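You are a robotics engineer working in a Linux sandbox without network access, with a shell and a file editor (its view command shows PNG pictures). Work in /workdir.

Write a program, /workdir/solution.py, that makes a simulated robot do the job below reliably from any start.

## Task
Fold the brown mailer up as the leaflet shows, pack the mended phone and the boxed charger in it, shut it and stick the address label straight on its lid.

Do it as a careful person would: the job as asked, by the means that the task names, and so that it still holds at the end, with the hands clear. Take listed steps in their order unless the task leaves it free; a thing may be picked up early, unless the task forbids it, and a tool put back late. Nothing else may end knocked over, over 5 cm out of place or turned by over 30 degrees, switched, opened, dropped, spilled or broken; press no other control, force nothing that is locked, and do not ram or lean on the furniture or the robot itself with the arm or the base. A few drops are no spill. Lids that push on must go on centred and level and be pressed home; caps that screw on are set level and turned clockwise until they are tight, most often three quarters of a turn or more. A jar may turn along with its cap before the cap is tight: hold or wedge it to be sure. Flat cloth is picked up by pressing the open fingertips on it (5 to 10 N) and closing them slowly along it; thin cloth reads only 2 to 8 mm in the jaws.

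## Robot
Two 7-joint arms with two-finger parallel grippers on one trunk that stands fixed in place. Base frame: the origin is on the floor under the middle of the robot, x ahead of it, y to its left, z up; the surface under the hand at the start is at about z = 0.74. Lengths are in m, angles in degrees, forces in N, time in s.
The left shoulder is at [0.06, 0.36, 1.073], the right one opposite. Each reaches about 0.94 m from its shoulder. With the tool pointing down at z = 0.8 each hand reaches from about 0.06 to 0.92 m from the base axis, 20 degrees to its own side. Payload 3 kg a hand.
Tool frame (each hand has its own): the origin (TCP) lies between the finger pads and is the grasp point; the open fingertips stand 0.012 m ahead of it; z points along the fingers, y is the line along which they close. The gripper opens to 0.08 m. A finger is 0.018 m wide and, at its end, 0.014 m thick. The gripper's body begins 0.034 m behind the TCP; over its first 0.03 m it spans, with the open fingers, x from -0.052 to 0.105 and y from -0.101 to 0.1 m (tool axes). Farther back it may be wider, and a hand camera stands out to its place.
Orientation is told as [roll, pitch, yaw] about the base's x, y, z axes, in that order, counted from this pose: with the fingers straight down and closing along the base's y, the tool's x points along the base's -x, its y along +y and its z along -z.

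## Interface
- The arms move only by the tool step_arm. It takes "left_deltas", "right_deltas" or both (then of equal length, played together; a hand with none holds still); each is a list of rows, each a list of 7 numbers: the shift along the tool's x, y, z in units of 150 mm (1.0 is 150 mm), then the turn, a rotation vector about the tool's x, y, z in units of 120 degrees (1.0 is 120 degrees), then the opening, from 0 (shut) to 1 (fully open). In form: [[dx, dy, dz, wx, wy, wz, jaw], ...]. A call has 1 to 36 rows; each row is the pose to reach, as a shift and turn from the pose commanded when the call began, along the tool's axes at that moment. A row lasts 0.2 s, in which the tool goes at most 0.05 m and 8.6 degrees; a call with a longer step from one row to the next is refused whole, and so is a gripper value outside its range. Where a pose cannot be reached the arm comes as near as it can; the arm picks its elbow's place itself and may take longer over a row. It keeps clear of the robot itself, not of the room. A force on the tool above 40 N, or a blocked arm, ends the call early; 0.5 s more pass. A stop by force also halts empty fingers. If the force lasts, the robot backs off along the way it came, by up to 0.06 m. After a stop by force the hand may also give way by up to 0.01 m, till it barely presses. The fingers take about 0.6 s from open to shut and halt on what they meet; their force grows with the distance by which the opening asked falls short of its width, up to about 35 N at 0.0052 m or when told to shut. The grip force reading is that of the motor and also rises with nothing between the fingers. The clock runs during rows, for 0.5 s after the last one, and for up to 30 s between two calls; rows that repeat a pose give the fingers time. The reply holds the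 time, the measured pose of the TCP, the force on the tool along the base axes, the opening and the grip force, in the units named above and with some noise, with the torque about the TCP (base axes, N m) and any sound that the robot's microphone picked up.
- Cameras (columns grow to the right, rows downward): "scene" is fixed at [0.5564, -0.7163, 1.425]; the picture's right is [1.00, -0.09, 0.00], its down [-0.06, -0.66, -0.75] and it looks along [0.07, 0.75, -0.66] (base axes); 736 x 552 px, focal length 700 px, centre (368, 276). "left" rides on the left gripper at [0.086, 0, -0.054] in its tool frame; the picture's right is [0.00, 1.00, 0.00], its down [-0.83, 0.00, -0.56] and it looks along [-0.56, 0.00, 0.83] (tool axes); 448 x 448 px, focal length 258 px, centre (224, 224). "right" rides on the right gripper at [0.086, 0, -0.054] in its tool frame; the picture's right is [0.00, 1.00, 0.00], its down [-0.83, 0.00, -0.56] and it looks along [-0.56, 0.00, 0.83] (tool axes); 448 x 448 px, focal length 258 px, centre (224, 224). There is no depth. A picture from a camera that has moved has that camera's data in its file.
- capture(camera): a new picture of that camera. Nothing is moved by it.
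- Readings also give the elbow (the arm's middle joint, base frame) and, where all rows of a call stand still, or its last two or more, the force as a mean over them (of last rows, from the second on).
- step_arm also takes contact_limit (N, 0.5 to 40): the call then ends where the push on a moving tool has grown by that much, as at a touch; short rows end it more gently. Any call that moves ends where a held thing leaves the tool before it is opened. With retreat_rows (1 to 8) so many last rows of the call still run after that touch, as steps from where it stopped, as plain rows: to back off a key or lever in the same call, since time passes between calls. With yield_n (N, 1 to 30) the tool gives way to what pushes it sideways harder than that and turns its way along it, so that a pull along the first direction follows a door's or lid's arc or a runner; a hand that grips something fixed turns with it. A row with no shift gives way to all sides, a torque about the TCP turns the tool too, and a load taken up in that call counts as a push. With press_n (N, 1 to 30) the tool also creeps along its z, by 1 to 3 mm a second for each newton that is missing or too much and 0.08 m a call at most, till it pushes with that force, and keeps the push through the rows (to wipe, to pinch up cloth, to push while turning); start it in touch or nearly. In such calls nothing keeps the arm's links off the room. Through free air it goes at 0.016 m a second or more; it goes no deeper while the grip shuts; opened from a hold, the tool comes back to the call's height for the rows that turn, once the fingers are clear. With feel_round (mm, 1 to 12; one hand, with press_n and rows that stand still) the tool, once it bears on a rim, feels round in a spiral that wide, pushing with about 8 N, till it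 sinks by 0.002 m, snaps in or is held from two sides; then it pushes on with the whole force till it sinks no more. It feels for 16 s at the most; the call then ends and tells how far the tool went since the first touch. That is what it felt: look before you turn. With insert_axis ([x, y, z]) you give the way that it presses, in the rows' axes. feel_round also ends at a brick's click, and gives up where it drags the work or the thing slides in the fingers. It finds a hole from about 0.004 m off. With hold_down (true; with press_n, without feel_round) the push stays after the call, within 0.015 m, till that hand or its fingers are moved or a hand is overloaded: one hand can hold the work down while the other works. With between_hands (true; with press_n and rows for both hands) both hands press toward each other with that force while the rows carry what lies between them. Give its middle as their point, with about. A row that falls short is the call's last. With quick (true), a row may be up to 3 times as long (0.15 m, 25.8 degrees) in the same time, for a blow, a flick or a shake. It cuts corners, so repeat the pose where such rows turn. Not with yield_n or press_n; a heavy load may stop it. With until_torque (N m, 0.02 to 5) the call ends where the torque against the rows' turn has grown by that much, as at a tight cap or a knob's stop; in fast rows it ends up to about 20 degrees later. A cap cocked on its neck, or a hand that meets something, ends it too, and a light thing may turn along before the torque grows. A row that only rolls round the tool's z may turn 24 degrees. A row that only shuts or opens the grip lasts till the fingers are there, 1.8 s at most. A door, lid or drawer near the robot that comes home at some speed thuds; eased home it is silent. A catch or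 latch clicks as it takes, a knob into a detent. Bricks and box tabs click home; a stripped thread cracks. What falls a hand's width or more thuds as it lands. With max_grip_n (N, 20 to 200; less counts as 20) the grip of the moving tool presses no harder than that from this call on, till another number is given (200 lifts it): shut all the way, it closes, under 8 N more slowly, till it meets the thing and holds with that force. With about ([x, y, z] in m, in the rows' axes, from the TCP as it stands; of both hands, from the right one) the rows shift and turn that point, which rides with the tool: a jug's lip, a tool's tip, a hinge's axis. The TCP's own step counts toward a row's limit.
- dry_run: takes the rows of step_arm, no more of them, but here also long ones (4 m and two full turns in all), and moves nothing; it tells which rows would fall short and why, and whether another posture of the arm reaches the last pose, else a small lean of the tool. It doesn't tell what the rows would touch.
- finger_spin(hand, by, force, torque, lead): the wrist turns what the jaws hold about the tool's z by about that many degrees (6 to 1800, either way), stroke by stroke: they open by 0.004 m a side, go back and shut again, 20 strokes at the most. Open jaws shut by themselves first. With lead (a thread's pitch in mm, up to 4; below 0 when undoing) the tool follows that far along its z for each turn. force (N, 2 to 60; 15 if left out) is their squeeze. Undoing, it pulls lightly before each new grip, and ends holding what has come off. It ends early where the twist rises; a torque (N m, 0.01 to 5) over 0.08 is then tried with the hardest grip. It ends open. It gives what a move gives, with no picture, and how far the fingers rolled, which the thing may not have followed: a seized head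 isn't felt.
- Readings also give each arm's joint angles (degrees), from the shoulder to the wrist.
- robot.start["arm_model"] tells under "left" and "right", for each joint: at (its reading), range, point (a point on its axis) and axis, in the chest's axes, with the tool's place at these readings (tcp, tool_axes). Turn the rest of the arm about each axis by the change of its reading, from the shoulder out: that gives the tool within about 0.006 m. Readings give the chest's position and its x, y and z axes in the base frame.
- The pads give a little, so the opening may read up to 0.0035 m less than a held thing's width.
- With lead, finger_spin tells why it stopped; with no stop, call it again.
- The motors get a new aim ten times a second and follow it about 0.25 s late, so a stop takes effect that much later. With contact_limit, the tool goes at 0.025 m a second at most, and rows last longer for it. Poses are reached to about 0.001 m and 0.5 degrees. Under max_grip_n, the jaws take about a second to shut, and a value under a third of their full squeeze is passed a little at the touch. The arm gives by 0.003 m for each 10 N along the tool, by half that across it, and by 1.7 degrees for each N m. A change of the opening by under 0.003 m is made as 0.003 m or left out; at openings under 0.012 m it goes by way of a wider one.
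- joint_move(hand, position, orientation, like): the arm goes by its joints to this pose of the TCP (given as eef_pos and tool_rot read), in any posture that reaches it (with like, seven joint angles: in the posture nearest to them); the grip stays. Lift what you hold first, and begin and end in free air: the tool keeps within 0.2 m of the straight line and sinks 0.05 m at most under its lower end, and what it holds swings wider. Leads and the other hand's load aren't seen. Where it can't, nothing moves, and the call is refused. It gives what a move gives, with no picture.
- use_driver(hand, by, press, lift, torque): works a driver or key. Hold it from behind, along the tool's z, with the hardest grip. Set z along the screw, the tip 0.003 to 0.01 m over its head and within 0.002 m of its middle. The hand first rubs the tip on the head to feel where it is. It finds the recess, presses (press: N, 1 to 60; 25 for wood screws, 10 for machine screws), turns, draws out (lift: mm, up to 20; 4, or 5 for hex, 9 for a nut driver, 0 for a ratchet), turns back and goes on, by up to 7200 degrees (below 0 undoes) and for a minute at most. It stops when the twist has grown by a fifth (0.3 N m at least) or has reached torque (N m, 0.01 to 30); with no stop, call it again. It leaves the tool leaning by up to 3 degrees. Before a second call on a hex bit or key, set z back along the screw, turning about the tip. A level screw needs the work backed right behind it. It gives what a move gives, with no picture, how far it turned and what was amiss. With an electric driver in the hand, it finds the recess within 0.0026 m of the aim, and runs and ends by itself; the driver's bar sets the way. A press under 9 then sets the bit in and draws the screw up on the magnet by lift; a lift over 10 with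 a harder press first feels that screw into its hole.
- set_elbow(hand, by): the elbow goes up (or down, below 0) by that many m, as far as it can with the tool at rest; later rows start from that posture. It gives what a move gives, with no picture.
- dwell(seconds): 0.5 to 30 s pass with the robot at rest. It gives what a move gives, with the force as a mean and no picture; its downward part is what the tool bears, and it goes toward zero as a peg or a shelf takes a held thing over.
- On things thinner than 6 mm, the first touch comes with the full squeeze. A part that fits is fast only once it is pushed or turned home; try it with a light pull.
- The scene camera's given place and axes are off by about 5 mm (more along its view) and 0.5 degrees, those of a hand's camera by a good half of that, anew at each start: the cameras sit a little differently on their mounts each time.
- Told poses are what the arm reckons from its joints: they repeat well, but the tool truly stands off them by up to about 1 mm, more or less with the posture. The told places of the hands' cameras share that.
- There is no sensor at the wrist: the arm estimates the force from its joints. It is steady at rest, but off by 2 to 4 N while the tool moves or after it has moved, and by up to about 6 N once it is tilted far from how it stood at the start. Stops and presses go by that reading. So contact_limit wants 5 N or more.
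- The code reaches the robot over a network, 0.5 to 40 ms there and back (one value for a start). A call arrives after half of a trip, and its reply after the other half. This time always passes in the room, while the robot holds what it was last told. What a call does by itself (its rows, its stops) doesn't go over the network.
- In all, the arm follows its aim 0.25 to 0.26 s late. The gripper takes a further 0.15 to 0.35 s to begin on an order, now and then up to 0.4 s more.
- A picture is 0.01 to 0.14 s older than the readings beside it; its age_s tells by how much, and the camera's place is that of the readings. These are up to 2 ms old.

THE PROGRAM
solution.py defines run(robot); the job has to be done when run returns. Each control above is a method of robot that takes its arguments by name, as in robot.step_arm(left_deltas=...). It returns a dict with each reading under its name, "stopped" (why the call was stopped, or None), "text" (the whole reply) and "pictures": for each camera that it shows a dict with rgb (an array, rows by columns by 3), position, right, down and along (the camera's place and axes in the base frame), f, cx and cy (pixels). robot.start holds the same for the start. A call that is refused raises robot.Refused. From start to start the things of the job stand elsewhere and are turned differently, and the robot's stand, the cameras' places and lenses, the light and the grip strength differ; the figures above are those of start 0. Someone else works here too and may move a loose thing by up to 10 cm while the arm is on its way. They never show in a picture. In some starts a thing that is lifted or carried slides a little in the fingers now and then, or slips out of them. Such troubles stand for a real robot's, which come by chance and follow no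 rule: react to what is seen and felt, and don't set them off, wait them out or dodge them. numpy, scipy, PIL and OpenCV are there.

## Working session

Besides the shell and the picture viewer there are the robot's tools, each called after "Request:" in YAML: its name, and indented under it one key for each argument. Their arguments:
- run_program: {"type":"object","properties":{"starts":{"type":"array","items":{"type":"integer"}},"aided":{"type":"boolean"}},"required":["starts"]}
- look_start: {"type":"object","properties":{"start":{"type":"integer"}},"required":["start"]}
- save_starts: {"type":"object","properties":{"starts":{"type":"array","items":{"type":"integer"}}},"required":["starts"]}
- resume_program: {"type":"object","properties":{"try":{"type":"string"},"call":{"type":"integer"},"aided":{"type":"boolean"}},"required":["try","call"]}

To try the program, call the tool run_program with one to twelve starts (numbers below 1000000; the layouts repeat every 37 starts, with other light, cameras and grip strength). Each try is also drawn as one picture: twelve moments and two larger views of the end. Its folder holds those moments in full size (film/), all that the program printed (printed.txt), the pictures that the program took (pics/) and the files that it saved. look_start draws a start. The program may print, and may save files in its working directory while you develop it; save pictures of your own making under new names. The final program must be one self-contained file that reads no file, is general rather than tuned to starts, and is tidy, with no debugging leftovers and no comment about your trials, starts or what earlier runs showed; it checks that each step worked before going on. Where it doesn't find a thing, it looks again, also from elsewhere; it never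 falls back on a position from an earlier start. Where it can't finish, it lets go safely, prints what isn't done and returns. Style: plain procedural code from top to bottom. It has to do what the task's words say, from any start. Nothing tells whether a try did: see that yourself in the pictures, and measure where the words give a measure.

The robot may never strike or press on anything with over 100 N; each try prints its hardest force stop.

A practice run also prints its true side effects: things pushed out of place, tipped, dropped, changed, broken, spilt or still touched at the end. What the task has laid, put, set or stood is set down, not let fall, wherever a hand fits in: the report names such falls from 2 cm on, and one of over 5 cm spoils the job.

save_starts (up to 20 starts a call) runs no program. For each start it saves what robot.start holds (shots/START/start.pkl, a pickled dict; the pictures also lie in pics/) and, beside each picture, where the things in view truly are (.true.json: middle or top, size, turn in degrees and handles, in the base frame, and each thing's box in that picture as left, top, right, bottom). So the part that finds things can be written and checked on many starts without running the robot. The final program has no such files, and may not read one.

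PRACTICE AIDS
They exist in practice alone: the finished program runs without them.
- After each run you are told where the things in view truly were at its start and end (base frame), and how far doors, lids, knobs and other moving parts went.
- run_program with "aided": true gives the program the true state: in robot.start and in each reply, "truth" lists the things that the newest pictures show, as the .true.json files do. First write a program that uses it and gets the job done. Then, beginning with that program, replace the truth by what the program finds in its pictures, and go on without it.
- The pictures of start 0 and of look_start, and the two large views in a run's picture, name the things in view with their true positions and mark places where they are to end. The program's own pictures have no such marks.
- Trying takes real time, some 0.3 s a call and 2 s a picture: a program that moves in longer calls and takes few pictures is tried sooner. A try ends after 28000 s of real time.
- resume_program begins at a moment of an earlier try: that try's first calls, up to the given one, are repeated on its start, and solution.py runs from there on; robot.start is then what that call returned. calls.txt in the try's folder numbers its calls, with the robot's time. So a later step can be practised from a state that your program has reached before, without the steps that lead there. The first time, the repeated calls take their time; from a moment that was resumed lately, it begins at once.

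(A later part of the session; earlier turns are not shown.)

```bash
cd /workdir; cat src/e_look.py src/g_lid.py src/h_run.py
```

```text
# ---------------------------------------------------------------- looking

def point_camera(hand, eye, target, bearing, height=160):
    """Bring a hand's camera to the eye, with the target above the open fingers; bearing: of the camera from the hand."""
    along = (target - eye) / np.linalg.norm(target - eye)
    right = np.cross(along, vec(cos(bearing), sin(bearing), 0))
    right /= np.linalg.norm(right)
    rotation = np.column_stack([np.cross(right, along), right, along]) @ turn((0, 1, 0), 20)
    travel(hand, (eye - rotation @ vec(86, 0, -54), rotation, 80), height)


def overlook(hand, ahead=0, out=0):
    point_camera(hand, vec(590 + ahead, -(385 + out) * hand, 1190), vec(590 + ahead, -(305 + out) * hand, TABLE), -90 * hand, 240)


def overview(*shift):
    for hand in innermost_first():
        overlook(hand, *shift)
    return [look(hand) for hand in NAME]


def locate(*things):
    """Search the whole table for things, and give the views that were taken."""
    views = overview(-50, 110)
    for shift in ((0, 0), (110, -50), (60, 60)):
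        views += overview(*shift)
        found = {thing['name']: find(views, thing, *BENCH) for thing in things}
        places_of.update({name: pose for name, pose in found.items() if pose is not None})
        things = [thing for thing in things if found[thing['name']] is None]
        if not things:
            return views
    raise Trouble(f'the {things[0]["name"]} is nowhere to be seen')


def watch(hand, height=160, eye=(-90, 215, 340), target=(-15, 95, 20), bearing=-122):
    """Turn a hand's camera on the mailer from the hand's own side."""
    middle, side = world((0, 30, 0)), vec(1, -hand, 1)
    point_camera(hand, middle + side * eye, middle + side * target, hand * bearing, height)


def inspect(height=160):
    """Take both hands off the mailer and measure it."""
    for hand in NAME:
        rise(hand, height)
    for hand in innermost_first():
        watch(hand, height)
    if not measure_mailer([look(hand) for hand in NAME]):
        check(measure_mailer(overview()), 'the mailer is not seen')
        for hand in NAME:
            watch(hand)
        measure_mailer([look(hand) for hand in NAME])


def verify(expected, within=15, height=160):
    """Check that panels have come to rest at about these angles."""
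    bend.update(expected)
    unsure.update(expected)
    inspect(height)
    for panel, angle in expected.items():
        check(abs(bend[panel] - angle) < within, f'{panel} rests at {bend[panel]:.0f} degrees')


def confirm(hand):
    """Check with a watching hand that the mailer still lies where it did."""
    before = frame['pose']
    measure_mailer([look(hand)])
    moved = abs(frame['pose'] - before)
    check(np.all(moved < (8, 8, 5)), 'the mailer has moved')
    if moved.max() < 3:
        set_frame((before + frame['pose']) / 2)


def survey():
    """Find all things, calibrate the cameras on the flat mailer, and choose where to fold it."""
    mount.update({hand: np.zeros(6) for hand in NAME})
    views = overview()
    set_frame(search_mailer(views, (600, 0), (260, 360), np.arange(0, 360, 10)))
    set_frame(fit_mailer(views, frame['pose'], {})[1])
    for hand in NAME:
        watch(hand, eye=(-110, 130, 320), target=(0, 90, 0), bearing=-175)
        views.append(look(hand))
        watch(hand)
        views.append(look(hand))
    check(calibrate(views), 'the flat mailer is not seen')
    wide = locate(PHONE, CHARGER, LABEL)
    map_table(views[2:] + wide, find(wide, MAT, *BENCH))
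    room['goal'] = plan_work_pose()


# ---------------------------------------------------------------- the phone and the charger

def holding_thing(thing, pose, bite, lift=0, opening=0):
    """The left hand's pose when its fingertips reach that far down the sides of a thing."""
    return vec(*pose[:2], TABLE + thing['size'][2] - bite + 12 + lift), spin(grip_bearing(pose[2]) - 180) @ DOWN, opening


def check_hold(thing):
    check(abs(gap(LEFT) - thing['size'][0]) < 4, f'the {thing["name"]} is not in the fingers')


def take(thing, bite):
    """Look at a thing from close by, and lift it across its width with the left hand."""
    name, opening = thing['name'], thing['size'][0] + 15
    for _ in range(4):
        expected = places_of[name]
        travel(LEFT, holding_thing(thing, expected, bite, 70, 80), 200)
        pose = find([look(LEFT)], thing, expected, (40, 40))
        if pose is None:
            locate(thing)
            continue
        places_of[name] = pose
        if np.linalg.norm(pose[:2] - expected[:2]) < 12 and abs(wrap(pose[2] - expected[2], 180)) < 10:
            break
    else:
        raise Trouble(f'the {name} is not where it seemed to be')
    pose = vec(*pose[:2], expected[2] + wrap(pose[2] - expected[2], 180))
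    rotation = spin(pose[2] - expected[2]) @ aim[LEFT][1]
    grip = holding_thing(thing, pose, bite)[0], rotation, opening
    go(LEFT, raised(grip, 45), raised(grip, 22), STAY, STAY, step=20)
    check(not go(LEFT, grip, step=4, contact_limit=10), f'a finger met something beside the {name}')
    jaws(LEFT, 0)
    check_hold(thing)
    go(LEFT, raised(aim[LEFT], 30), step=15)
    check_hold(thing)


def lower(thing, drop):
    """Lower the held thing by about that much till it rests. Tells how much sooner it did."""
    check_hold(thing)
    floor = aim[LEFT][0][2] - drop
    if not go(LEFT, raised(aim[LEFT], 14 - drop), step=4, contact_limit=10):
        touch_down(LEFT, 22, 5)
    check_hold(thing)
    return aim[LEFT][0][2] - floor


def release(opening):
    jaws(LEFT, opening)
    go(LEFT, raised(aim[LEFT], 100), step=15)


def park(thing):
    """Move a thing out of the mailer's way."""
    take(thing, 9)
    to = plan_parking(thing)
    place, rotation, _ = holding_thing(thing, to, 9, 30)
    middle = (aim[LEFT][0] + place) / 2
    go(LEFT, (middle, None, 0), (middle, rotation, 0), (place, rotation, 0), STAY, step=20)
    places_of[thing['name']] = to
    lower(thing, 30)
    release(thing['size'][0] + 12)


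def clear_the_way(margin=-3):
    """Park the things that lie within a margin of the room that the mailer needs."""
    things = [thing for thing in (PHONE, CHARGER) if in_the_way(thing, margin)]
    if things:
        overlook(RIGHT)
        for thing in things:
            park(thing)
        locate(PHONE, CHARGER)
        inspect()


def lies_in_box(thing, camera, floor):
    travel(LEFT, at(LEFT, (0, 0, 190), camera, opening=80), 200)
    pose = find([look(LEFT)], {**thing, 'floor': floor, 'least': thing['least'] * .7}, frame['pose'], (32, 32))
    return pose is not None and np.all(abs(local(body(thing, pose))[:, :2]) < (82, 51))


def pack(thing, camera, bite, floor, opening):
    """Carry a thing low over the table to the box and set it down on what lies that high in it."""
    name = thing['name']
    def holding(x, y, z):
        return at(LEFT, (x, y, z + thing['size'][2] - bite), camera)
    def note_place(x):
        places_of[name] = vec(*world((-x, 0, 0))[:2], frame['pose'][2] + 90 + camera)
    overlook(RIGHT)
    if np.linalg.norm(places_of[name][:2] - frame['pose'][:2]) > 60 or not lies_in_box(thing, camera, floor):
        take(thing, bite)
        beside = holding(215, -8, 30)
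        go(LEFT, (beside[0], None, 0), beside, step=25)
        note_place(215)
        check_hold(thing)
        confirm(RIGHT)
        note_place(0)
        way = [holding(185, -8, 74), holding(0, -8, 74), holding(0, 0, 74)]
        go(LEFT, *way, STAY, step=25)
        if lower(thing, 74 - floor) > 25:
            go(LEFT, *way[::-1], beside, step=25)
            note_place(215)
            raise Trouble(f'the {name} does not go into the box')
        release(opening)
        check(lies_in_box(thing, camera, floor), f'the {name} does not lie in the box')
    inspect(240)


# ---------------------------------------------------------------- the lid

def on_lid(angle, along, out=0, x=0):
    """Point that far along the lid from its crease and that far off its inner face. The angle is 0 upright, 90 shut."""
    return vec(x, 52.4 - along * sin(angle) - out * cos(angle), 59.5 + along * cos(angle) - out * sin(angle))


def grip_flap(side, holding):
    """Slide the fingers over a flap and shut them. holding(opening, back) is the hand's pose."""
    travel(side, holding(36, 35), 240)
    go(side, holding(36, 0), step=10)
    jaws(side, 0)
    check(gap(side) > 1, 'the flap is not in the fingers')


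def roll_wing(side):
    def holding(angle, opening=0, back=0):
        return at(side, on_lid(bend['lid'], 63, 32 * sin(angle), 79.5 + 32 * cos(angle)), -angle, (25, -angle), opening=opening, back=back)
    start = bend.get(('wing', side), 0)
    grip_flap(side, lambda *fingers: holding(start, *fingers))
    go(side, *[holding(a) for a in np.linspace(start, 112, 15)], *[STAY] * 10)
    go(side, *[holding(a) for a in range(104, 59, -8)])
    jaws(side, 24)
    go(side, holding(64, 24, 50))


def squeeze_wing(side):
    """Slide the open fingers over the wing's crease from the side and shut them on wing and lid."""
    def astride(x, opening):
        return at(side, on_lid(bend['lid'], 59, opening / 3 - .5, x), 0, (70, 0), opening=opening)
    travel(side, astride(130, 36), 240)
    go(side, astride(64, 36), astride(64, 24), STAY, STAY, astride(53, 22), *[astride(53, opening) for opening in (16, 11, 7, 5)], *[STAY] * 8, step=7)
    go(side, *[astride(53, opening) for opening in (12, 22, 32, 32)], astride(125, 32), step=10)


def fold_wing(side):
    """Fold a wing flat on the lid, so that it springs back to square."""
    pin_wall_top(-side)
    unsure.add(('wing', side))
    if bend.get(('wing', side), 0) < 50:
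        roll_wing(side)
    squeeze_wing(side)
    verify({('wing', side): 95}, 10, 240)


def holding_tuck(lid, lean, opening=0, back=0):
    """The right hand's pose on the tuck flap, which leans that far towards the robot."""
    return at(RIGHT, on_lid(lid, 99.7, x=25) + 26 * vec(0, -sin(lean), cos(lean)), 0, (lean, -90), opening=opening, back=back)


def swing_lid(far, rest):
    """Take the lid by its tuck flap to (angle of the lid, lean of the flap), and let go of it where it will rest."""
    start = bend['lid'], bend['lid'] + bend.get('tuck', 0)
    grip_flap(RIGHT, lambda *fingers: holding_tuck(*start, *fingers))
    unsure.update(('lid', 'tuck'))
    go(RIGHT, *[holding_tuck(*angles) for angles in np.linspace(start, far, 22)], *[STAY] * 14)
    go(RIGHT, *[holding_tuck(*angles) for angles in np.linspace(far, rest, 8)])
    jaws(RIGHT, 36)
    go(RIGHT, holding_tuck(*rest, 36, 50))


def bend_lid_back():
    """Crease the tuck flap, and with that bend the lid back out of the way."""
    pin_wall_top(LEFT)
    swing_lid((-106, 20), (-62, 10))
    verify({'lid': -62, 'tuck': 70}, 16, 240)


def stand_lid_up():
    pin_wall_top(LEFT, -44, 25)
    swing_lid((18, 73), (4, 68))
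    verify({'lid': 3, 'tuck': 66}, 14, 240)


def shut_lid():
    """Draw the lid forward, clamp the tuck flap under it, steer that behind the front wall and press the lid home."""
    def on_top(angle):
        return on_lid(angle, np.interp(angle, (0, 52), (84, 68)), -1.5, 40)
    def holding(angle, lean=0, opening=80):
        return at(RIGHT, on_top(angle), 0, (lean, -90), (0, -opening / 2), opening)
    def clamp(angle, tuck):
        span = on_top(angle) - on_lid(angle, 99.7 + 30 * cos(tuck) + 1.5 * sin(tuck), 30 * sin(tuck) - 1.5 * cos(tuck), 40)
        return holding(angle, np.degrees(np.arctan2(span[2], span[1])), np.linalg.norm(span))
    pin(LEFT, at(LEFT, (92.5, 0, 61), 0, (40, 0), opening=60), 18)
    unsure.update(('lid', 'tuck'))
    start = min(bend['lid'], 52) - 7
    travel(RIGHT, holding(start), 240)
    go(RIGHT, *[holding(a) for a in np.linspace(start, 52, 16)])
    go(RIGHT, *[clamp(52, tuck) for tuck in range(55, 121, 5)], *[STAY] * 3)
    go(RIGHT, *[clamp(a, 120) for a in range(54, 65, 2)], *[holding(*p) for p in np.linspace((64, 28, 40), (72, 8, 80), 10)])
    go(RIGHT, *[holding(a, 8) for a in (74, 77, 80, 83, 86, 87, 88, 89, 90, 91)], *[STAY] * 25)
    go(RIGHT, raised(aim[RIGHT], 60), step=10)
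    bend['tuck'] = 90
    verify({'lid': 90}, 4, 200)


# ---------------------------------------------------------------- the label

def holding_label(pose, y, z, opening=0):
    """The right hand's pose at a point of the label's middle line, the label lying at that pose."""
    square = spin(pose[2]) @ turn((1, 0, 0), 55) @ spin(-180) @ DOWN
    rotation = square @ turn((0, 1, 0), pinch['slant'])
    return placed((0, y, z), pose) - square @ pinch['shift'] - 12 * rotation[:, 2], rotation, opening


def take_label():
    """Pinch the label's free end and peel it off the feeder."""
    middle = placed((0, 10, 75), places_of['label'])
    point_camera(RIGHT, middle + vec(0, -25, 210), middle, -90)
    pose = find([look(RIGHT)], LABEL, places_of['label'], (40, 40))
    if pose is None:
        locate(LABEL)
        raise Trouble('the feeder has moved')
    places_of['label'] = pose
    for slant in (0, -20, 20, -40, 40):
        pinch.update(slant=slant, shift=np.zeros(3))
        if cross(RIGHT, *holding_label(pose, -58, 150)[:2]):
            break
    else:
        raise Trouble('the label is out of reach')
    bite = 15 - 9 * abs(sin(slant))
    go(RIGHT, holding_label(pose, -58, 150, 26), *[holding_label(pose, -58, z, 26) for z in (100, 85, 77.5)])
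    go(RIGHT, holding_label(pose, bite - 38, 77.5, 26), holding_label(pose, bite - 38, 79.5, 26), step=8)
    jaws(RIGHT, 0)
    go(RIGHT, holding_label(pose, bite - 22, 131), step=4)


def measure_pinch(view):
    """Note how the label, which stands straight out of the fingers, truly sits in them."""
    place, rotation = measured(RIGHT)
    tip, square = place + 12 * rotation[:, 2], rotation @ turn((0, 1, 0), -pinch['slant'])
    def outlines(values):
        corners = block((-29, 29), [0], (-14, 62)) + (values[0], 0, values[1])
        return [[project(view, tip + corners @ (square @ turn((0, 1, 0), values[2])).T)]]
    guesses = block((-8, 0, 8), (0, 8), (-12, 0, 12))
    values, found = max((fit([view], BRIGHT, outlines, guess, (5, 5, 8)) for guess in guesses), key=lambda result: result[1])
    check(found > .5, 'the label is not in the fingers')
    pinch.update(slant=pinch['slant'] - values[2], shift=vec(values[0], 0, values[1]))


def lay_label():
    """Lay the label on the lid from its far end on, hold it there and draw the fingers out."""
    def holding(laid, opening=0, by=(0, 0, 0)):
        point = vec(0, 36 - laid - (62 - laid) * sin(55), 62 + (62 - laid) * cos(55)) + by
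        return holding_label(vec(*world((22 + point[0], 0, 0))[:2], frame['pose'][2]), *point[1:], opening)
    travel(RIGHT, holding(0, 0, (0, 2, 24)), 190)
    view = look(LEFT)
    measure_pinch(view)
    check(measure_mailer([view]), 'the mailer is not seen')
    go(RIGHT, holding(0, 0, (0, 2, 24)), holding(0, 0, (0, 2, 14)), step=8)
    go(RIGHT, holding(0, 0, (0, 1, 3)), holding(5), holding(38), step=2)
    travel(LEFT, at(LEFT, (-22, 25, 72), 60, (35, 60), (9, 0)), 190)
    touch_down(LEFT, 22, 6)
    hold_down(LEFT, 10)
    go(RIGHT, holding(38, 8, (0, 0, 2)), STAY, STAY)
    go(RIGHT, holding(38, 8, (0, -12, 1)), holding(38, 8, (0, -35, 1)), step=2)
    go(RIGHT, holding(38, 8, (60, -45, 80)))


def label_on_lid():
    """The label's place and turn in the mailer's frame, or None."""
    inspect(190)
    pose = find([look(hand) for hand in NAME], STUCK_LABEL, frame['pose'], (56, 56))
    return None if pose is None else vec(*local(placed((0, 0, 0), pose))[:2], wrap(pose[2] - frame['pose'][2], 180))


def stick_label():
    if pinch and label_on_lid() is not None:
        return
    take_label()
    lay_label()
    check(label_on_lid() is not None, 'the label is not on the lid')


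def press_label():
    overlook(LEFT)
    travel(RIGHT, at(RIGHT, (22, 28, 76), 0))
    for y in (28, 9, -10, -28):
        go(RIGHT, at(RIGHT, (22, y, 78), 0), at(RIGHT, (22, y, 70), 0), step=8)
        touch_down(RIGHT, 14, 6)
        go(RIGHT, *[STAY] * 5, press_n=10)
        go(RIGHT, raised(aim[RIGHT], 20), step=8)
        aim[RIGHT] = (*measured(RIGHT), 0)
    pose = label_on_lid()
    check(pose is not None and np.all(abs(pose - (22, 0, 0)) < (20, 10, 6)), 'the label does not lie straight on the lid')


# ---------------------------------------------------------------- the job

def withdraw():
    """Set down or let go of whatever the hands hold, and lift them gently off the work."""
    for hand in (RIGHT, LEFT):
        aim[hand] = (*measured(hand), aim[hand][2])
        try:
            if aim[hand][2] == 0 and gap(hand) > 40:
                go(hand, raised(aim[hand], TABLE + 18 - aim[hand][0][2]), step=5, contact_limit=5)
            if aim[hand][2] < gap(hand) - 1:
                jaws(hand, min(80, gap(hand) + 15))
            go(hand, raised(aim[hand], 45), step=4)
            rise(hand, 200)
        except Trouble as trouble:
            print(f'The {NAME[hand]} hand did not come clear: {trouble}')


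def achieve(what, step, *arguments):
    """Do a step, and do it again from a fresh look if it goes wrong."""
    for attempt in range(4):
        try:
            if attempt and room:
                inspect(240)
            return step(*arguments)
        except Trouble as trouble:
            print(f'Could not {what}: {trouble}')
            withdraw()
    raise Trouble(what)


def run(the_robot):
    global robot
    robot = the_robot
    reading.update(robot.start)
    for hand in NAME:
        aim[hand] = (*measured(hand), min(80, gap(hand)))
    steps = [('find the things', survey),
             ('make room', clear_the_way, 10),
             ('fold the first back ear', fold_first_ear),
             ('slide the mailer to its place', slide_mailer),
             ('fold the second back ear', fold_second_ear),
             ('lift the front wall', kink_front_wall),
             ('fold the front wall', fold_front_wall),
             ('fold the right front ear', fold_front_ear, RIGHT),
             ('fold the left front ear', fold_front_ear, LEFT),
             ('raise the back wall', raise_back_wall)]
    for side in (RIGHT, LEFT):
        steps += [(f'fold the {NAME[side]} inner wall', fold_inner_wall, side),
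                  (f'raise the {NAME[side]} outer wall', raise_outer_wall, side),
                  (f'lock the {NAME[side]} side', lock_side, side)]
    steps += [('fold the left wing', fold_wing, LEFT),
              ('fold the right wing', fold_wing, RIGHT),
              ('crease the tuck flap', bend_lid_back),
              ('pack the charger', pack, CHARGER, -90, 7, 3, 66),
              ('pack the phone', pack, PHONE, 0, 8, 22, 56),
              ('stand the lid up', stand_lid_up),
              ('shut the lid', shut_lid),
              ('stick the label on', stick_label),
              ('press the label down', press_label)]
    for index, step in enumerate(steps):
        try:
            achieve(*step)
        except Trouble:
            print('Not done:', ', '.join(what for what, *_ in steps[index:]))
            return
    print('The mailer is folded, packed, shut and labelled.')
```

```bash
cd /workdir; cat src/f_fold.py
```

```text
# ---------------------------------------------------------------- folding the tray

def pin(hand, pose, newtons=22):
    """Press the fingertips on the mailer and keep them there."""
    travel(hand, raised(pose, 6))
    touch_down(hand, 14, 8)
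    hold_down(hand, newtons)
    bend.pop('base', None)
    confirm(-hand)


def pin_side(hand, side, x=128, lean=15):
    pin(hand, at(side, (x, 0, 3), 0, (lean, 0), (9, 0), 72))


def pin_wall_top(side, y=-30, lean=20):
    pin(side, at(side, (88, y, 62), -90, (lean, -90), (9, 46.5), 80), 22)


def feel_table(hand, pusher, out):
    """Bring a fingertip down just short of the table, and tell that height."""
    travel(hand, pusher(out, 8))
    floor = 8.6 - touch_down(hand, 14)
    check(abs(floor) < 3.5, 'something lies beside the mailer')
    go(hand, pusher(out, floor + 3))
    return floor


def kink(hand, pusher, length, floor, bite=3):
    """Break the crease of a flat panel by the friction of a fingertip on its free edge.

    pusher(out, z) is the hand's pose with the fingertip that far out from the crease and at that height.
    """
    go(hand, pusher(length + 8, floor + 3), step=12)
    go(hand, pusher(length + 6, floor), step=2)
    go(hand, pusher(length - bite, floor), step=3)
    go(hand, *[pusher((length - bite) * cos(a), floor + (length - bite) * sin(a)) for a in range(6, 61, 6)])
    go(hand, pusher(length + 12, length * .8), pusher(length + 12, floor + 14), step=15)


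def stand_up(hand, panel, pusher, length, run_up=9):
    floor = feel_table(hand, pusher, length + run_up)
    unsure.add(panel)
    if bend.get(panel, 0) < 18:
        kink(hand, pusher, length, floor)
    go(hand, pusher(length + 8, floor + 4),
       *[pusher(length * cos(a) + 1.5 * sin(a), floor + max(4, length * sin(a) - 14)) for a in range(18, 91, 6)], step=15)


def fold_back_ear(hand, side, camera=-90):
    """Fold a back ear flat, so that it springs back to upright."""
    def pusher(out, z):
        return at(side, (87.5 + out, 73, z), camera, finger=(0, -13 * sin(camera)))
    pin_side(-hand, -side)
    stand_up(hand, ('back ear', side), pusher, 47.5)
    go(hand, *[pusher(37 * cos(a), 3 + 37 * sin(a)) for a in range(110, 151, 10)], pusher(-45.5, 14), pusher(-47.5, 6))
    go(hand, pusher(-37, 30), pusher(-12, 60), pusher(12, 70))
    verify({('back ear', side): 88}, 14)


def fold_first_ear():
    clear_the_way()
    hand, room['handle'], camera = plan_first_ear()
    fold_back_ear(hand, room['handle'], camera)


def fold_second_ear():
    fold_back_ear(-room['handle'], -room['handle'])


def slide_mailer():
    """Drag the mailer by its upright ear to where it is to be folded."""
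    for _ in range(4):
        start = frame['pose']
        if np.linalg.norm(start[:2] - room['goal'][:2]) < 5 and abs(wrap(start[2] - room['goal'][2])) < 2.5:
            return
        clear_the_way()
        poses = [pose for pose in slide_poses(start, room['goal']) if abs(pose[2] - start[2]) < 115]
        hand = LEFT if np.mean([placed((room['handle'] * 87.5, 76, 0), pose)[1] for pose in poses]) > 0 else RIGHT
        camera = min((-90, 90), key=lambda camera: abs(outward(hand, (start[2] + poses[-1][2]) / 2 + camera) + 15))
        overlook(-hand)
        travel(hand, at(room['handle'], (87.5, 76, 16), camera, opening=40))
        jaws(hand, 0)
        check(gap(hand) > 1, 'the ear is not in the fingers')
        way = []
        for pose in poses:
            set_frame(pose)
            way.append(at(room['handle'], (87.5, 76, 18), camera))
        go(hand, *way, raised(way[-1], -2), step=20, swing=6)
        let_go(hand, 30)
        inspect()
    raise Trouble('the mailer does not slide to its place')


def before_front_wall(out, z):
    return at(RIGHT, (30, -51.5 - out, z), 0, finger=(0, -13))


def kink_front_wall():
    pin(LEFT, at(LEFT, (38, 55, 3), 0, (22, 0), (9, 0), 80), 22)
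    unsure.add('front wall')
    kink(RIGHT, before_front_wall, 58, feel_table(RIGHT, before_front_wall, 67), bite=4)
    verify({'front wall': 35}, 20)


def fold_front_wall():
    """Press the front wall over as far as it goes, so that it springs back to upright."""
    def on_wall(angle, radius, drop=0):
        return before_front_wall(radius * cos(angle) + 1.5 * sin(angle), 1.5 + radius * sin(angle) - 1.5 * cos(angle) - drop)
    pin(LEFT, at(LEFT, (44, 120, 3), 0, (22, 0), (9, 0), 80), 16)
    unsure.add('front wall')
    travel(RIGHT, on_wall(18, 70, 12))
    go(RIGHT, *[on_wall(a, 56, 10) for a in range(25, 91, 5)], *[on_wall(a, 53, (a - 95) / 15) for a in range(95, 141, 5)])
    level = aim[RIGHT][0][2]
    go(RIGHT, *[raised(on_wall(a, 53), level - on_wall(a, 53)[0][2]) for a in np.linspace(140, 160, 14)], *[STAY] * 20,
       press_n=30, hold_down=True)
    go(RIGHT, *[on_wall(a, 50) for a in range(140, 59, -10)])
    bend.update({('front ear', side): -38 for side in NAME})
    verify({'front wall': 94}, 14)


def fold_front_ear(side):
    """Sweep a front ear round and squeeze it against the front wall, while the other hand grips that wall."""
    def finger_at(x, y, opening=80, z=27):
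        return at(side, (x, y, z), 0, finger=(0, -opening / 2 - 6.5), opening=opening)
    def around(angle):
        return finger_at(87.5 + 35 * cos(angle), -56 + 35 * sin(angle), np.interp(angle, (-40, 20), (10, 56)), np.interp(angle, (-45, 20), (21, 27)))
    travel(-side, at(-side, (58, -55, 38), 0, (12, -30), opening=50))
    jaws(-side, 0)
    check(gap(-side) > 1, 'the front wall is not in the fingers')
    hold_down(-side, 20)
    bend['front wall'] = 84
    confirm(side)
    unsure.add(('front ear', side))
    travel(side, around(-85))
    go(side, *[around(a) for a in range(-75, 116, 10)], *[finger_at(73, -24, opening) for opening in (48, 40, 30, 30)])
    go(side, *[finger_at(x, opening - 52.5, opening) for x, opening in ((68, 26), (63, 21), (59, 16), (57, 12), (56, 8), *[(56, 6)] * 4)])
    go(side, *[finger_at(56, opening - 56, opening) for opening in (14, 24, 36, 50, 60, 60)], raised(finger_at(56, 4, 60), 60))
    let_go(-side)
    verify({('front ear', side): 96}, 18)


def on_back_ear(side, angle, above=0):
    """A hand's pose with its inner fingertip on the slanted edge of a back ear, the back wall at that angle."""
    point = vec(87.5, 51.5, 1.5 + above) + turn((1, 0, 0), angle) @ vec(0, 45.6, 37)
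    return at(side, point, -90, (np.interp(angle, (0, 90), (12, 28)), -90), (9, 46.5), 80)


def bear_on_back_ear(side, angle):
    travel(side, on_back_ear(side, angle, 14))
    touch_down(side, 28, 5)


def swing_back_wall(side, start, end, newtons):
    """Lead the back wall round by the friction of the fingertip that bears on its ear."""
    above = aim[side][0][2] - on_back_ear(side, start)[0][2]
    go(side, *[on_back_ear(side, a, above) for a in np.linspace(start, end, 16)], press_n=newtons, hold_down=True, insert_axis=downward(side))


def raise_back_wall():
    """Lift the back wall by one ear, till the other hand can bear on the other ear and bring the wall upright."""
    side, start = LEFT if frame['pose'][1] > 0 else RIGHT, bend.get('back wall', 0)
    def holding(angle, opening=0):
        return at(side, vec(87.5, 51.5, 1.5) + turn((1, 0, 0), angle) @ vec(0, 35, 33), 90, (angle - 18, -90), opening=opening)
    pin_side(-side, -side, 140, 22)
    travel(side, holding(start, 40))
    jaws(side, 0)
    check(gap(side) > 1, 'the ear is not in the fingers')
    unsure.add('back wall')
    go(side, *[holding(a) for a in np.linspace(start, 54, 12)], *[STAY] * 15)
    bear_on_back_ear(-side, 54)
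    hold_down(-side, 18)
    let_go(side, 24)
    watch(side)
    bend['back wall'] = 50
    check(measure_mailer([look(side)]), 'the mailer is not seen')
    swing_back_wall(-side, bend['back wall'], 97, 16)
    hold_down(-side, 18)
    reading.update(robot.dwell(seconds=10))
    swing_back_wall(-side, 95, 56, 8)
    go(-side, raised(aim[-side], 25), step=5)
    verify({'back wall': 50}, 10, 200)


def beside_box(side, x, z, lean=0):
    """Pose that pushes a side panel inward. The left hand leans forward, clear of the lid, which is upright by then."""
    if side == RIGHT:
        return at(side, (x, 0, z), 0, (lean, 0), (-9, 0), 70)
    forward = np.interp(z, (8, 28), (11, 20))
    return at(side, (x, -41, z), 0, (np.hypot(lean, forward), np.degrees(np.arctan2(-forward, lean))), (-9, 13))


def pin_opposite(side):
    if side == RIGHT:
        pin_side(LEFT, LEFT)
    else:
        pin_wall_top(RIGHT)


def fold_inner_wall(side):
    """Fold an inner wall flat on its outer wall, so that it springs back to upright."""
    def pusher(out, z, lean=0):
        return beside_box(side, 155.6 + out, z, lean)
    pin_opposite(side)
    stand_up(side, ('inner wall', side), pusher, 56)
    go(side, *[pusher(42 * cos(a), 3 + 42 * sin(a), (a - 90) / 3.5) for a in range(100, 161, 10)], pusher(-35.6, 18, 21))
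    touch_down(side, 10, 8)
    hold_down(side, 30)
    reading.update(robot.dwell(seconds=3))
    bend['wall top', side] = 10
    verify({('inner wall', side): 95}, 22)


def raise_outer_wall(side):
    def pusher(out, z):
        return beside_box(side, 91 + out, z)
    pin_opposite(side)
    stand_up(side, ('outer wall', side), pusher, 66, run_up=48)
    go(side, *[STAY] * 8)
    go(side, pusher(59, 40), pusher(84, 40), step=10)
    verify({('outer wall', side): 50}, 20)


def ease_back_wall(by):
    """Let the back wall lean back, by drawing the hand that bears on its ear back that far."""
    goal = local(aim[LEFT][0])[1] + by
    for _ in range(4):
        short = goal - local(aim[LEFT][0])[1]
        if abs(short) > .7:
            go(LEFT, (aim[LEFT][0] + frame['axes'] @ vec(0, short, .8 * short), None, None), *[STAY] * 4,
               step=1, press_n=9, hold_down=True, insert_axis=downward(LEFT))


def roll_side(side, y=-12):
    """Stand the outer wall up with one finger and turn the inner wall down over the ears with the other."""
    def clamp(x, z, lean, opening):
        return at(side, (x, y, z), -90, (lean, 0), (0, -opening / 2), opening)
    def on_inner(angle, height):
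        crease = vec(np.interp(angle, (235, 270), (90, 84.5)), np.interp(angle, (235, 270), (66, 62)))
        span = vec(93, height) - crease - 35 * vec(cos(angle), sin(angle)) - 1.5 * vec(sin(angle), -cos(angle))
        return clamp(93, height, np.degrees(np.arctan2(-span[1], span[0])), np.hypot(*span))
    travel(side, clamp(162, 62, 35, 80))
    go(side, clamp(140, 28, 35, 80), clamp(120, 36, 35, 80), clamp(93, 45, 35, 80), step=8)
    go(side, *[clamp(93, 45, 35, opening) for opening in (70, 60, 52, 52)], *[on_inner(*p) for p in np.linspace((185, 45), (230, 35), 10)])
    if side == RIGHT:
        hold_down(LEFT, 9)
        ease_back_wall(3.4)
    go(side, *[on_inner(*p) for p in np.linspace((230, 35), (268, 27), 9)], at(side, (88, y, 27), -90, opening=7), STAY)
    jaws(side, 11)
    go(side, raised(aim[side], -7))


def press_tab_home(side):
    """Squeeze the double wall and bear down on it till its tab clicks into the slot.

    The first side passes the back wall only within a few degrees, so that wall is shifted between the tries.
    """
    for by in (1.5, -3, 1.5, 0):
        for opening, newtons in ((11, 12), (11, 20), (0, 10), (10, 20), (10, 30)):
            go(side, *[(None, None, opening)] * 8, press_n=newtons, hold_down=True)
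            if 'click' in reading['text']:
                return True
        go(side, *[(None, None, 12)] * 6, press_n=3)
        if side == RIGHT:
            ease_back_wall(by)
    return False


def square_front_wall():
    """Set the front wall just short of upright, where its ears let the side walls pass."""
    pin_side(LEFT, LEFT)
    travel(RIGHT, at(RIGHT, (50, -53.3, 38), 0, (12, -10), opening=40))
    jaws(RIGHT, 0)
    let_go(RIGHT)
    bend['front wall'] = 88
    watch(RIGHT)


def lock_side(side):
    if side == RIGHT:
        square_front_wall()
        bear_on_back_ear(LEFT, bend['back wall'])
        swing_back_wall(LEFT, bend['back wall'], 95, 15)
        hold_down(LEFT, 18)
        bend['back wall'] = 92
        confirm(RIGHT)
    else:
        pin_wall_top(RIGHT)
    unsure.update({'back wall', ('outer wall', side), ('wall top', side), ('inner wall', side)} - locked)
    roll_side(side)
    clicked = press_tab_home(side)
    let_go(side, 30)
    check(clicked, 'the tab did not click')
    fixed = {'front wall': 89, 'back wall': 89, **{(panel, side): 90 for panel in ('front ear', 'back ear', 'outer wall', 'wall top', 'inner wall')}}
    bend.update(fixed, lid=bend.get('lid', 0))
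    locked.update(fixed)
    unsure.clear()
    inspect()
```

```bash
cd /workdir; cat src/c_vision.py src/d_find.py
```

```text
# ---------------------------------------------------------------- pictures

def robot_solids():
    """Rough shapes of both hands and forearms in the base frame."""
    solids = []
    for hand in NAME:
        place, rotation = measured(hand)
        parts = [block((-32, 32), (-103, 103), (-36, -100)), block((-54, 0), (-20, 20), (-40, -80))]
        for side in NAME:
            inner = gap(hand) / 2
            parts.append(np.r_[block((-10, 10), side * (inner + vec(-1, 15)), (13, -7)),
                               block((-11, 11), side * (inner + vec(4, 26)), (-23, -36))])
        parts += [block((20, 110), (-20, 20), (-40, -100)), block((-60, 60), (-60, 90), (-100, -260))]
        solids += [part @ rotation.T + place for part in parts]
        bulk = block(*[(-70, 70)] * 3)
        solids.append(np.r_[bulk + place - 210 * rotation[:, 2], bulk + vec(*reading[NAME[hand] + '_elbow']) * 1000])
    return solids


def project(view, points, offset=None):
    """Pixels of points; offset is the camera's place on its mount, if not the known one."""
    offset = mount[view['hand']] if offset is None else offset
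    seen = ((points - view['position']) @ view['axes'] - offset[:3]) @ turn(offset[3:], 1)
    return view['centre'] + view['f'] * seen[..., :2] / np.maximum(seen[..., 2:], 10)


def cover(view, outlines):
    mask = np.zeros(view['logs'].shape[:2], np.uint8)
    for pixels in outlines:
        cv2.fillConvexPoly(mask, cv2.convexHull(np.int32(pixels * 16)), 1, shift=4)
    return mask


def sample(image, pixels, outside=0):
    spots = np.float32(pixels).reshape(-1, pixels.shape[-2], 2)
    values = [cv2.remap(image, spots[row:row + 30000], None, cv2.INTER_LINEAR, borderValue=outside)
              for row in range(0, len(spots), 30000)]
    return np.concatenate(values).reshape(pixels.shape[:-1] + image.shape[2:])


def make_view(hand, picture):
    view = dict(hand=hand, position=vec(*picture['position']) * 1000, f=picture['f'],
                centre=vec(picture['cx'], picture['cy']) - .5,
                axes=np.column_stack([picture['right'], picture['down'], picture['along']]),
                logs=np.log(cv2.GaussianBlur(np.float32(picture['rgb']), (0, 0), .8) + 6))
    solids = robot_solids()
    own = solids[:4] if hand == LEFT else solids[7:11]
    other = solids[7:] if hand == LEFT else solids[:7]
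    ahead = [solid for solid in own + other if ((solid - view['position']) @ view['axes'][:, 2] > 10).any()]
    view['hidden'] = cv2.dilate(cover(view, [project(view, solid) for solid in ahead]), np.ones((13, 13), np.uint8))
    return view


def look(hand):
    return make_view(hand, robot.capture(camera=NAME[hand])['pictures'][NAME[hand]])


BROWN, GREEN, BLUE = (1, -.3, -.7), (-1, 1.3, -.3), (-.7, -.3, 1)
BRIGHT, DARK = (0, 0, 1), (-.5, 0, 0)


def tint(view, colour):
    """How strongly each pixel has a colour. Ratios of the channels keep shadows out of it."""
    return view['logs'] @ np.float32(colour)


def edge_offsets(view, image, outlines, reach):
    """Find the picture's edges near the rim of a set of convex outlines.

    Gives for each sampled point of the rim: the two corners that it lies between, its share of the
    way, the outward normal, how far out the edge lies and how strong it is.
    """
    pixels, mask = np.concatenate(outlines), cover(view, outlines)
    points, first = [], 0
    for outline in outlines:
        hull = first + cv2.convexHull(np.float32(outline), returnPoints=False).ravel()
        for a, b in zip(hull, np.roll(hull, -1)):
            length = min(np.linalg.norm(pixels[b] - pixels[a]), 600)
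            points += [(a, b, step / length) for step in np.arange(3, length - 2, 4)]
        first += len(outline)
    a, b, share = vec(*points).reshape(-1, 3).T
    a, b = a.astype(int), b.astype(int)
    along = pixels[b] - pixels[a]
    normal = along[:, ::-1] * (1, -1) / np.linalg.norm(along, axis=1, keepdims=True)
    steps = np.arange(-reach - 2, reach + 2.1, .5)
    lines = (pixels[a] + share[:, None] * along)[:, None] + steps[:, None] * normal[:, None]
    keep = ~sample(mask, lines[:, (steps >= 2) & (steps <= 5)]).any(1) & ~sample(view['hidden'], lines, 1).any(1)
    profile = sample(image, lines)[keep]
    drop = (profile[:, :-6] + profile[:, 1:-5] + profile[:, 2:-4] - profile[:, 4:-2] - profile[:, 5:-1] - profile[:, 6:]) / 3
    best = np.argmax(drop[:, 1:-1] * (1 - .5 * (steps[4:-4] / reach) ** 2), 1) + 1
    before, peak, after = (drop[np.arange(len(best)), best + shift] for shift in (-1, 0, 1))
    offset = steps[best + 3] + np.clip(.25 * (after - before) / np.maximum(2 * peak - before - after, 1e-6), -.5, .5)
    return a[keep], b[keep], share[keep], normal[keep], offset, peak


def fit(views, colour, outlines_of, guess, spread, reaches=(10, 7, 5, 3, 3, 3)):
    """Adjust a model's values till its outline lies on the edges of the things of that colour.

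    outlines_of(values) gives the outlines in each view. Tells the values and the share of the rim that was found.
    """
    values, images = vec(*guess), [tint(view, colour) for view in views]
    for reach in reaches:
        outlines = outlines_of(values)
        nudged = [outlines_of(values + nudge) for nudge in np.eye(len(values)) * .05]
        slopes, offsets, strengths = [], [], []
        for index, view in enumerate(views):
            a, b, share, normal, offset, strength = edge_offsets(view, images[index], outlines[index], reach)
            moves = (np.stack([np.concatenate(other[index]) for other in nudged]) - np.concatenate(outlines[index])) / .05
            slopes.append(((moves[:, a] + share[:, None] * (moves[:, b] - moves[:, a])) * normal).sum(2).T)
            offsets.append(offset)
            strengths.append(strength)
        slopes, offsets, strengths = map(np.concatenate, (slopes, offsets, strengths))
        if len(offsets) < 12:
            return values, 0.
        trust, step = np.clip(strengths / .05 - .5, 0, 1), np.zeros(len(values))
        for _ in range(6):
            weights = .25 * trust / (1 + ((offsets - slopes @ step) / (reach / 4)) ** 2) ** 2
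            step = np.linalg.solve(slopes.T * weights @ slopes + np.diag(1 / vec(*spread) ** 2),
                                   slopes.T @ (weights * offsets) + (guess - values) / vec(*spread) ** 2)
        values += step
    return values, np.mean((trust > .3) & (abs(offsets - slopes @ step) < 1.5))


def search(views, marks, around, span, step, yaws):
    """The pose near a place at which a thing's marks show best, and how well they show.

    Each mark is (points of the thing, colour, weight). Points that no view shows count as nothing.
    """
    layers = []
    for points, colour, weight in marks:
        images = [tint(view, colour) for view in views]
        layers.append([np.dstack([np.clip(image - np.percentile(image[view['hidden'] == 0], 35), 0, .5), image * 0 + 1])
                       * np.float32(1 - view['hidden'])[..., None] for view, image in zip(views, images)])
    for _ in range(2):
        places = block(*[middle + np.arange(-(reach // step), reach // step + 1) * step for middle, reach in zip(around, span)], [0])
        scores = np.zeros((len(yaws), len(places)))
        for (points, _, weight), images in zip(marks, layers):
            for index, yaw in enumerate(yaws):
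                spots = places[:, None] + placed(points, (0, 0, yaw))
                sums = sum(sample(image, project(view, spots)) for view, image in zip(views, images))
                scores[index] += weight * (sums[..., 0] / np.maximum(sums[..., 1], 1)).mean(1)
        yaw, place = np.unravel_index(scores.argmax(), scores.shape)
        pose = vec(*places[place, :2], yaws[yaw])
        around, span, step = pose, (1.5 * step, 1.5 * step), step / 4
        yaws = pose[2] + (yaws[1] - yaws[0]) * np.linspace(-1, 1, 9)
    return pose, scores.max()


def best_cover(views, colour, solids_of, values, expected):
    """Of some values of a model, the one at which its solids cover the colour in the views best."""
    scores = -abs(values - expected) / 20
    for view in views:
        def covered(value):
            return cover(view, [project(view, solid) for solid in solids_of(value)])
        image, clear, mask = tint(view, colour), view['hidden'] == 0, covered(expected)
        ring = cv2.dilate(mask, np.ones((31, 31), np.uint8)) - mask
        if (mask * clear).any() and (ring * clear).any():
            inside, outside = np.percentile(image[clear & (mask > 0)], 35), np.median(image[clear & (ring > 0)])
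            image = np.clip(image - (inside + outside) / 2, -.1, .1) * clear
            scores += [(image * covered(value)).sum() for value in values]
    return float(values[scores.argmax()])


# ---------------------------------------------------------------- finding things

PHONE = dict(name='phone', size=(49, 116, 17), colour=GREEN, least=.2,
             marks=[(border(42, 106, 17), GREEN, 1), (border(84, 150), GREEN, -.5), (border(84, 150), BLUE, -1)])
CHARGER = dict(name='charger', size=(52, 74, 19), colour=BLUE, least=.52,
               marks=[(patch((-21, 21), (20, 33), 19), BLUE, 1), (patch((-21, 21), (-32, 10), 19), BLUE, .7),
                      (border(44, 66, 19), BRIGHT, .4), (border(80, 102), BLUE, -1), (border(80, 102), BRIGHT, -.3)])
LABEL = dict(name='label', size=(58, 76, 0), colour=BRIGHT, least=.72,
             marks=[(border(52, 70), BRIGHT, 1), (patch((-50, 50), (46, 96), 0, 20), DARK, .5),
                    (block((-50, -36, 36, 50), (2, 15, 30), [0]), DARK, .5)], floor=75)
STUCK_LABEL = dict(name='label', size=(58, 76, 0), colour=BRIGHT, least=.3, floor=62,
                   marks=[(border(52, 70), BRIGHT, 1), (border(68, 86), BROWN, 1), (border(52, 70), BROWN, -1)])
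MAT = dict(name='mat', least=.1, marks=[(border(158, 278, 12, 25), BLUE, 1), (border(194, 314, 0, 25), BLUE, -1)])
BENCH = (600, 0), (290, 540)


def body(thing, pose):
    width, length, height = thing['size']
    return placed(block((-width / 2, width / 2), (-length / 2, length / 2), vec(0, height) + thing.get('floor', 0)), pose)


def find(views, thing, around, span):
    """Pose of a thing that lies within a span of a place, or None."""
    marks = [(points + (0, 0, thing.get('floor', 0)), colour, weight) for points, colour, weight in thing['marks']]
    pose, score = search(views, marks, around, span, 8, np.arange(0, 360, 15))
    if score < thing['least']:
        return None
    if 'size' not in thing:
        return pose
    return fit(views, thing['colour'], lambda values: [[project(view, body(thing, values))] for view in views],
               pose, (4, 4, 4), (4, 3, 3))[0]


def search_mailer(views, around, span, yaws):
    rng = np.random.default_rng(0)
    corners = [solid[rng.integers(len(solid), size=(int(np.ptp(solid, axis=0).sum() / 14), 3))] for solid in mailer_solids(bend)]
    points = np.concatenate(corners).mean(1)
    return search(views, [(points, BROWN, 1)], around, span, 16, yaws)[0]


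def calibrate(views):
    """Find the flat mailer and, from the several views of it, how the cameras sit on their mounts."""
    def outlines(values):
        solids = [placed(solid, values) for solid in mailer_solids(bend)]
        return [[project(view, solid, values[3:9] if view['hand'] == LEFT else values[9:]) for solid in solids] for view in views]
    values, found = fit(views, BROWN, outlines, np.r_[frame['pose'], np.zeros(12)], [30, 30, 10] + [3, 3, 3, .35, .35, .35] * 2)
    if found > .7:
        set_frame(values[:3])
        mount.update({LEFT: values[3:9], RIGHT: values[9:]})
    return found > .7


def fit_mailer(views, pose, angles):
    """The share of the mailer's rim that the views show, its pose and the angles of its panels."""
    loose = [panel for panel in angles if panel not in locked]
    def outlines(values):
        solids = [placed(solid, values) for solid in mailer_solids({**angles, **dict(zip(loose, values[3:]))})]
        return [[project(view, solid) for solid in solids] for view in views]
    values, found = fit(views, BROWN, outlines, [*pose, *map(angles.get, loose)], [10, 10, 5] + [5] * len(loose))
    return found, values[:3], {**angles, **dict(zip(loose, values[3:]))}


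def search_bend(views, pose, angles, panel):
    def solids(angle):
        return [placed(solid, pose) for solid in mailer_solids({**angles, panel: angle})]
    lowest = -110 if panel == 'lid' else -45 if panel[0] == 'front ear' else 0
    return best_cover(views, BROWN, solids, np.arange(lowest, 131, 5), angles.get(panel, 0))


def measure_mailer(views):
    """Bring the mailer's frame and angles up to date. Tells whether the views showed it well."""
    def starting_from(pose, angles):
        if unsure:
            pose = fit_mailer(views, pose, angles)[1]
            for panel in filter(unsure.__contains__, PANELS):
                angles = {**angles, panel: search_bend(views, pose, angles, panel)}
        return fit_mailer(views, pose, angles)
    pose = frame['pose']
    results = [starting_from(pose, bend)]
    if results[0][0] < .7:
        results.append(starting_from(search_mailer(views, pose, (128, 128), pose[2] + np.arange(-50, 51, 10)), bend))
        if 'back wall' in bend and 'back wall' not in locked:
            results += [starting_from(pose, {**bend, 'base': tipped, 'back wall': tipped}) for tipped in (20, 30, 40, 50)]
    found, pose, angles = max(results, key=lambda result: result[0])
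    if found > .55:
        set_frame(pose)
        bend.update(angles)
        unsure.clear()
    return found > .55


# ---------------------------------------------------------------- room on the table

CELL, CORNER = 4, vec(200, -640)
GRID = np.dstack(np.meshgrid(CORNER[0] + CELL * np.arange(210), CORNER[1] + CELL * np.arange(320), [TABLE], indexing='ij'))


def shade(solids):
    """The cells of the table under some convex solids."""
    mask = np.zeros(GRID.shape[:2], np.uint8)
    for solid in solids:
        cv2.fillConvexPoly(mask, cv2.convexHull(np.int32((solid[:, 1::-1] - CORNER[::-1]) / CELL * 16)), 1, shift=4)
    return mask


def distance_from(mask):
    """For each cell, how far it lies outside of the masked ones."""
    return CELL * (cv2.distanceTransform(1 - mask, cv2.DIST_L2, 5) - cv2.distanceTransform(mask, cv2.DIST_L2, 5))


def crowding(distances, points, places, yaw, margin):
    """For each place of a thing, how badly its points intrude on the margin round obstacles."""
    spots = np.asarray(places, float)[:, None, :2] + placed(points, (0, 0, yaw))[:, :2]
    return (np.maximum(margin - sample(distances, (spots - CORNER)[..., ::-1] / CELL, -99), 0) ** 2).sum(1)


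def map_table(views, mat):
    """Note the table's front edge, and the cells taken by the mat, the feeder and the stands at the back."""
    feeder = placed(block((-62, 62), (-18, 106), (0, 75)), places_of['label'])
    low = [] if mat is None else [placed(block((-85, 85), (-145, 145), (0, 14)), mat)]
    known = [feeder, *low, *[body(thing, places_of[thing['name']]) for thing in (PHONE, CHARGER, LABEL)]]
    known += [placed(solid, frame['pose']) for solid in mailer_solids(bend)]
    lines = seen = rim = 0
    for view in views:
        pixels = project(view, GRID)
        unclear = view['hidden'] | cv2.dilate(cover(view, [project(view, solid) for solid in known]), np.ones((13, 13), np.uint8))
        clear = sample(unclear, pixels, 1) == 0
        sharp = abs(cv2.GaussianBlur(view['logs'], (0, 0), 1) - cv2.GaussianBlur(view['logs'], (0, 0), 2.5)).max(2)
        lines += clear * cv2.dilate(np.uint8(sample(sharp, pixels) > .03), np.ones((3, 3), np.uint8))
        seen += clear
        brown = sample(tint(view, BROWN), pixels)
        rim += (clear * np.clip(2 * brown - np.roll(brown, 3, 0) - np.roll(brown, -3, 0), -.2, .2)).sum(1)
    edge = rim[:100].argmax()
    lines[:edge + 80] = 0
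    _, labels, stats, _ = cv2.connectedComponentsWithStats(np.uint8(lines > seen / 2))
    stands = np.uint8((labels > 0) & (stats[:, 2:4].max(1) > 10)[labels])
    room.update(edge=GRID[edge, 0, 0] - 6, tall=np.maximum.accumulate(stands) | shade([feeder]), low=shade(low))


def rims(*rectangles):
    """Points on the rims of rectangles (left, right, front, back)."""
    return np.concatenate([border(x1 - x0, y1 - y0, 0, 20) + ((x0 + x1) / 2, (y0 + y1) / 2, 0) for x0, x1, y0, y1 in rectangles])


# what the flat mailer and the hands sweep while it is folded: near the table, and below the feeder's top
LOW_SWEEP = [(-242, 242, -56, 56), (-140, 140, -145, -56), (-172, 172, 56, 107), (-128, 128, 107, 190), (-75, 75, 190, 252)]
HIGH_SWEEP = [(-264, 264, -160, 120), (264, 344, -20, 20), (-344, -264, -75, -35), (-215, 215, 120, 205)]
PIVOT = vec(0, 45, 0)


def plan_work_pose():
    """Where the mailer, with its front to the robot, has room to be folded and is within easy reach."""
    floor, tall = distance_from(room['low'] | room['tall']), distance_from(room['tall'])
    places, options = block(np.arange(490, 700, 5), np.arange(-160, 161, 5)), []
    for yaw in range(-106, -73, 4):
        support = places[:, 0] + placed([(30, -138, 0)], (0, 0, yaw))[0, 0] - room['edge']
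        costs = (crowding(floor, rims(*LOW_SWEEP), places, yaw, 20) + crowding(tall, rims(*HIGH_SWEEP), places, yaw, 20)
                 + 30 * np.minimum(support, 0) ** 2 + (yaw + 90) ** 2 + (places[:, 0] - 490) / 2 + (places[:, 1] + 20) ** 2 / 100)
        options.append((costs.min(), *places[costs.argmin()], yaw))
    return vec(*min(options)[1:])


def first_ear_sweep(side, camera):
    """Where the hands come down to fold a back ear: near the table, and below the feeder's top."""
    reach = sorted((73 + 110 * sin(camera), 73 - 55 * sin(camera)))
    return [rims(*rectangles) * (side, 1, 1) for rectangles in (
        [(130, 175, 60, 86), (-245, -120, -48, 48)],
        [(-50, 260, 40, 106), (30, 180, *reach), (-245, -160, -22, 22), (-170, -90, -104, 104)])]


def overreach(hand, places):
    """How far places lie outside of the ring that a hand reaches with ease."""
    return np.maximum(abs(np.hypot(places[..., 0] - 60, places[..., 1] + 360 * hand) - 550) - 200, 0)


def plan_first_ear():
    """The hand, the back ear and the bearing of the hand's camera that suit the mailer as it lies."""
    floor, tall = distance_from(room['low'] | room['tall']), distance_from(room['tall'])
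    place, yaw, options = [frame['pose']], frame['pose'][2], []
    for hand, side, camera in itertools.product(NAME, NAME, (-90, 90)):
        low, high = first_ear_sweep(side, camera)
        ear, pinned = world((side * 150, 73, 0)), world((-side * 128, 0, 0))
        cost = crowding(floor, low, place, yaw, 8)[0] + crowding(tall, high, place, yaw, 12)[0]
        cost += 30 * sum(min(point[0] - room['edge'] - margin, 0) ** 2 for point, margin in ((ear, 5), (pinned, 33 * abs(sin(yaw - 90)))))
        cost += max(150 - hand * (pinned[1] - ear[1]), 0) ** 2 / 50 + abs(outward(hand, yaw + camera) + 30)
        cost += overreach(hand, ear) ** 2 + overreach(-hand, pinned) ** 2
        options.append((cost + 10 * (hand == LEFT), hand, side, camera))
    return min(options)[1:]


def slide_poses(start, goal):
    """Poses of the mailer on its way: first shifted, then turned about its middle."""
    begin, end, swing = placed(PIVOT, start), placed(PIVOT, goal), wrap(goal[2] - start[2])
    middle = end - vec(min(abs(swing) / 4, 15), 0, 0)
    way = [(begin + share * (middle - begin), start[2]) for share in np.linspace(0, 1, 5)]
    way += [(middle, start[2] + share * swing) for share in np.linspace(0, 1, 2 + int(abs(swing) / 10))[1:]] + [(end, start[2] + swing)]
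    return [vec(*(pivot - spin(yaw) @ PIVOT)[:2], yaw) for pivot, yaw in way]


def grip_bearing(yaw):
    """Bearing of the left hand's camera when it holds a thing across its width."""
    return wrap(yaw - 45, 180) + 135


def needed_cells():
    """The cells that must be clear of loose things for the mailer to be brought to its place and folded."""
    solids = [placed(solid, pose) for pose in slide_poses(frame['pose'], room['goal']) for solid in mailer_solids({})]
    solids += [placed(rims(rectangle), room['goal']) for rectangle in LOW_SWEEP]
    return shade(solids + [placed(block(plan_first_ear()[1] * vec(130, 175), (60, 86), [0]), frame['pose'])])


def from_finished_box():
    return distance_from(shade([placed(block((-110, 110), (-55, 170), [0]), room['goal'])]))


HAND = rims((-52, 104, -20, 20), (-28, 28, -100, 100))
FINGERS = rims((-9, 9, -48, 48))


def in_the_way(thing, margin):
    """Whether a thing lies where the mailer is moved or folded, or too near the finished box to be taken."""
    (width, length, _), pose = thing['size'], places_of[thing['name']]
    return (crowding(distance_from(needed_cells()), border(width, length), [pose], pose[2], margin)
            + crowding(from_finished_box(), HAND, [pose], grip_bearing(pose[2]), margin - 10))[0] > 0


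def plan_parking(thing):
    """A pose of the thing that is out of the way and where the left hand can take it again."""
    (width, length, _), pose = thing['size'], places_of[thing['name']]
    others = [body(other, places_of[other['name']]) for other in (PHONE, CHARGER) if other is not thing]
    taken = np.maximum.accumulate(room['low'], 1) | room['tall'] | shade(others)
    around, beside = distance_from(needed_cells()), distance_from(taken)
    above = np.minimum(distance_from(room['tall']), from_finished_box())
    outline, places, options = border(length, width, 0, 20), block(np.arange(330, 900, 6), np.arange(0, 460, 6)), []
    for bearing in range(50, 225, 10):
        swing = bearing - grip_bearing(pose[2])
        front = places[:, 0] + placed(outline, (0, 0, bearing))[:, 0].min() - room['edge']
        costs = (crowding(around, outline, places, bearing, 14) + 10 * crowding(around, outline, places, bearing, 4)
                 + 20 * crowding(beside, np.r_[outline, FINGERS], places, bearing, 6)
                 + crowding(above, HAND, places, bearing, 2) + 20 * np.minimum(front - 10, 0) ** 2 + overreach(LEFT, places) ** 2
                 + np.linalg.norm(places - pose[:2], axis=1) / 20 + abs(swing) / 20 - np.minimum(places[:, 1], 300) / 8)
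        options.append((costs.min(), *places[costs.argmin()], pose[2] + swing))
    return vec(*min(options)[1:])
```

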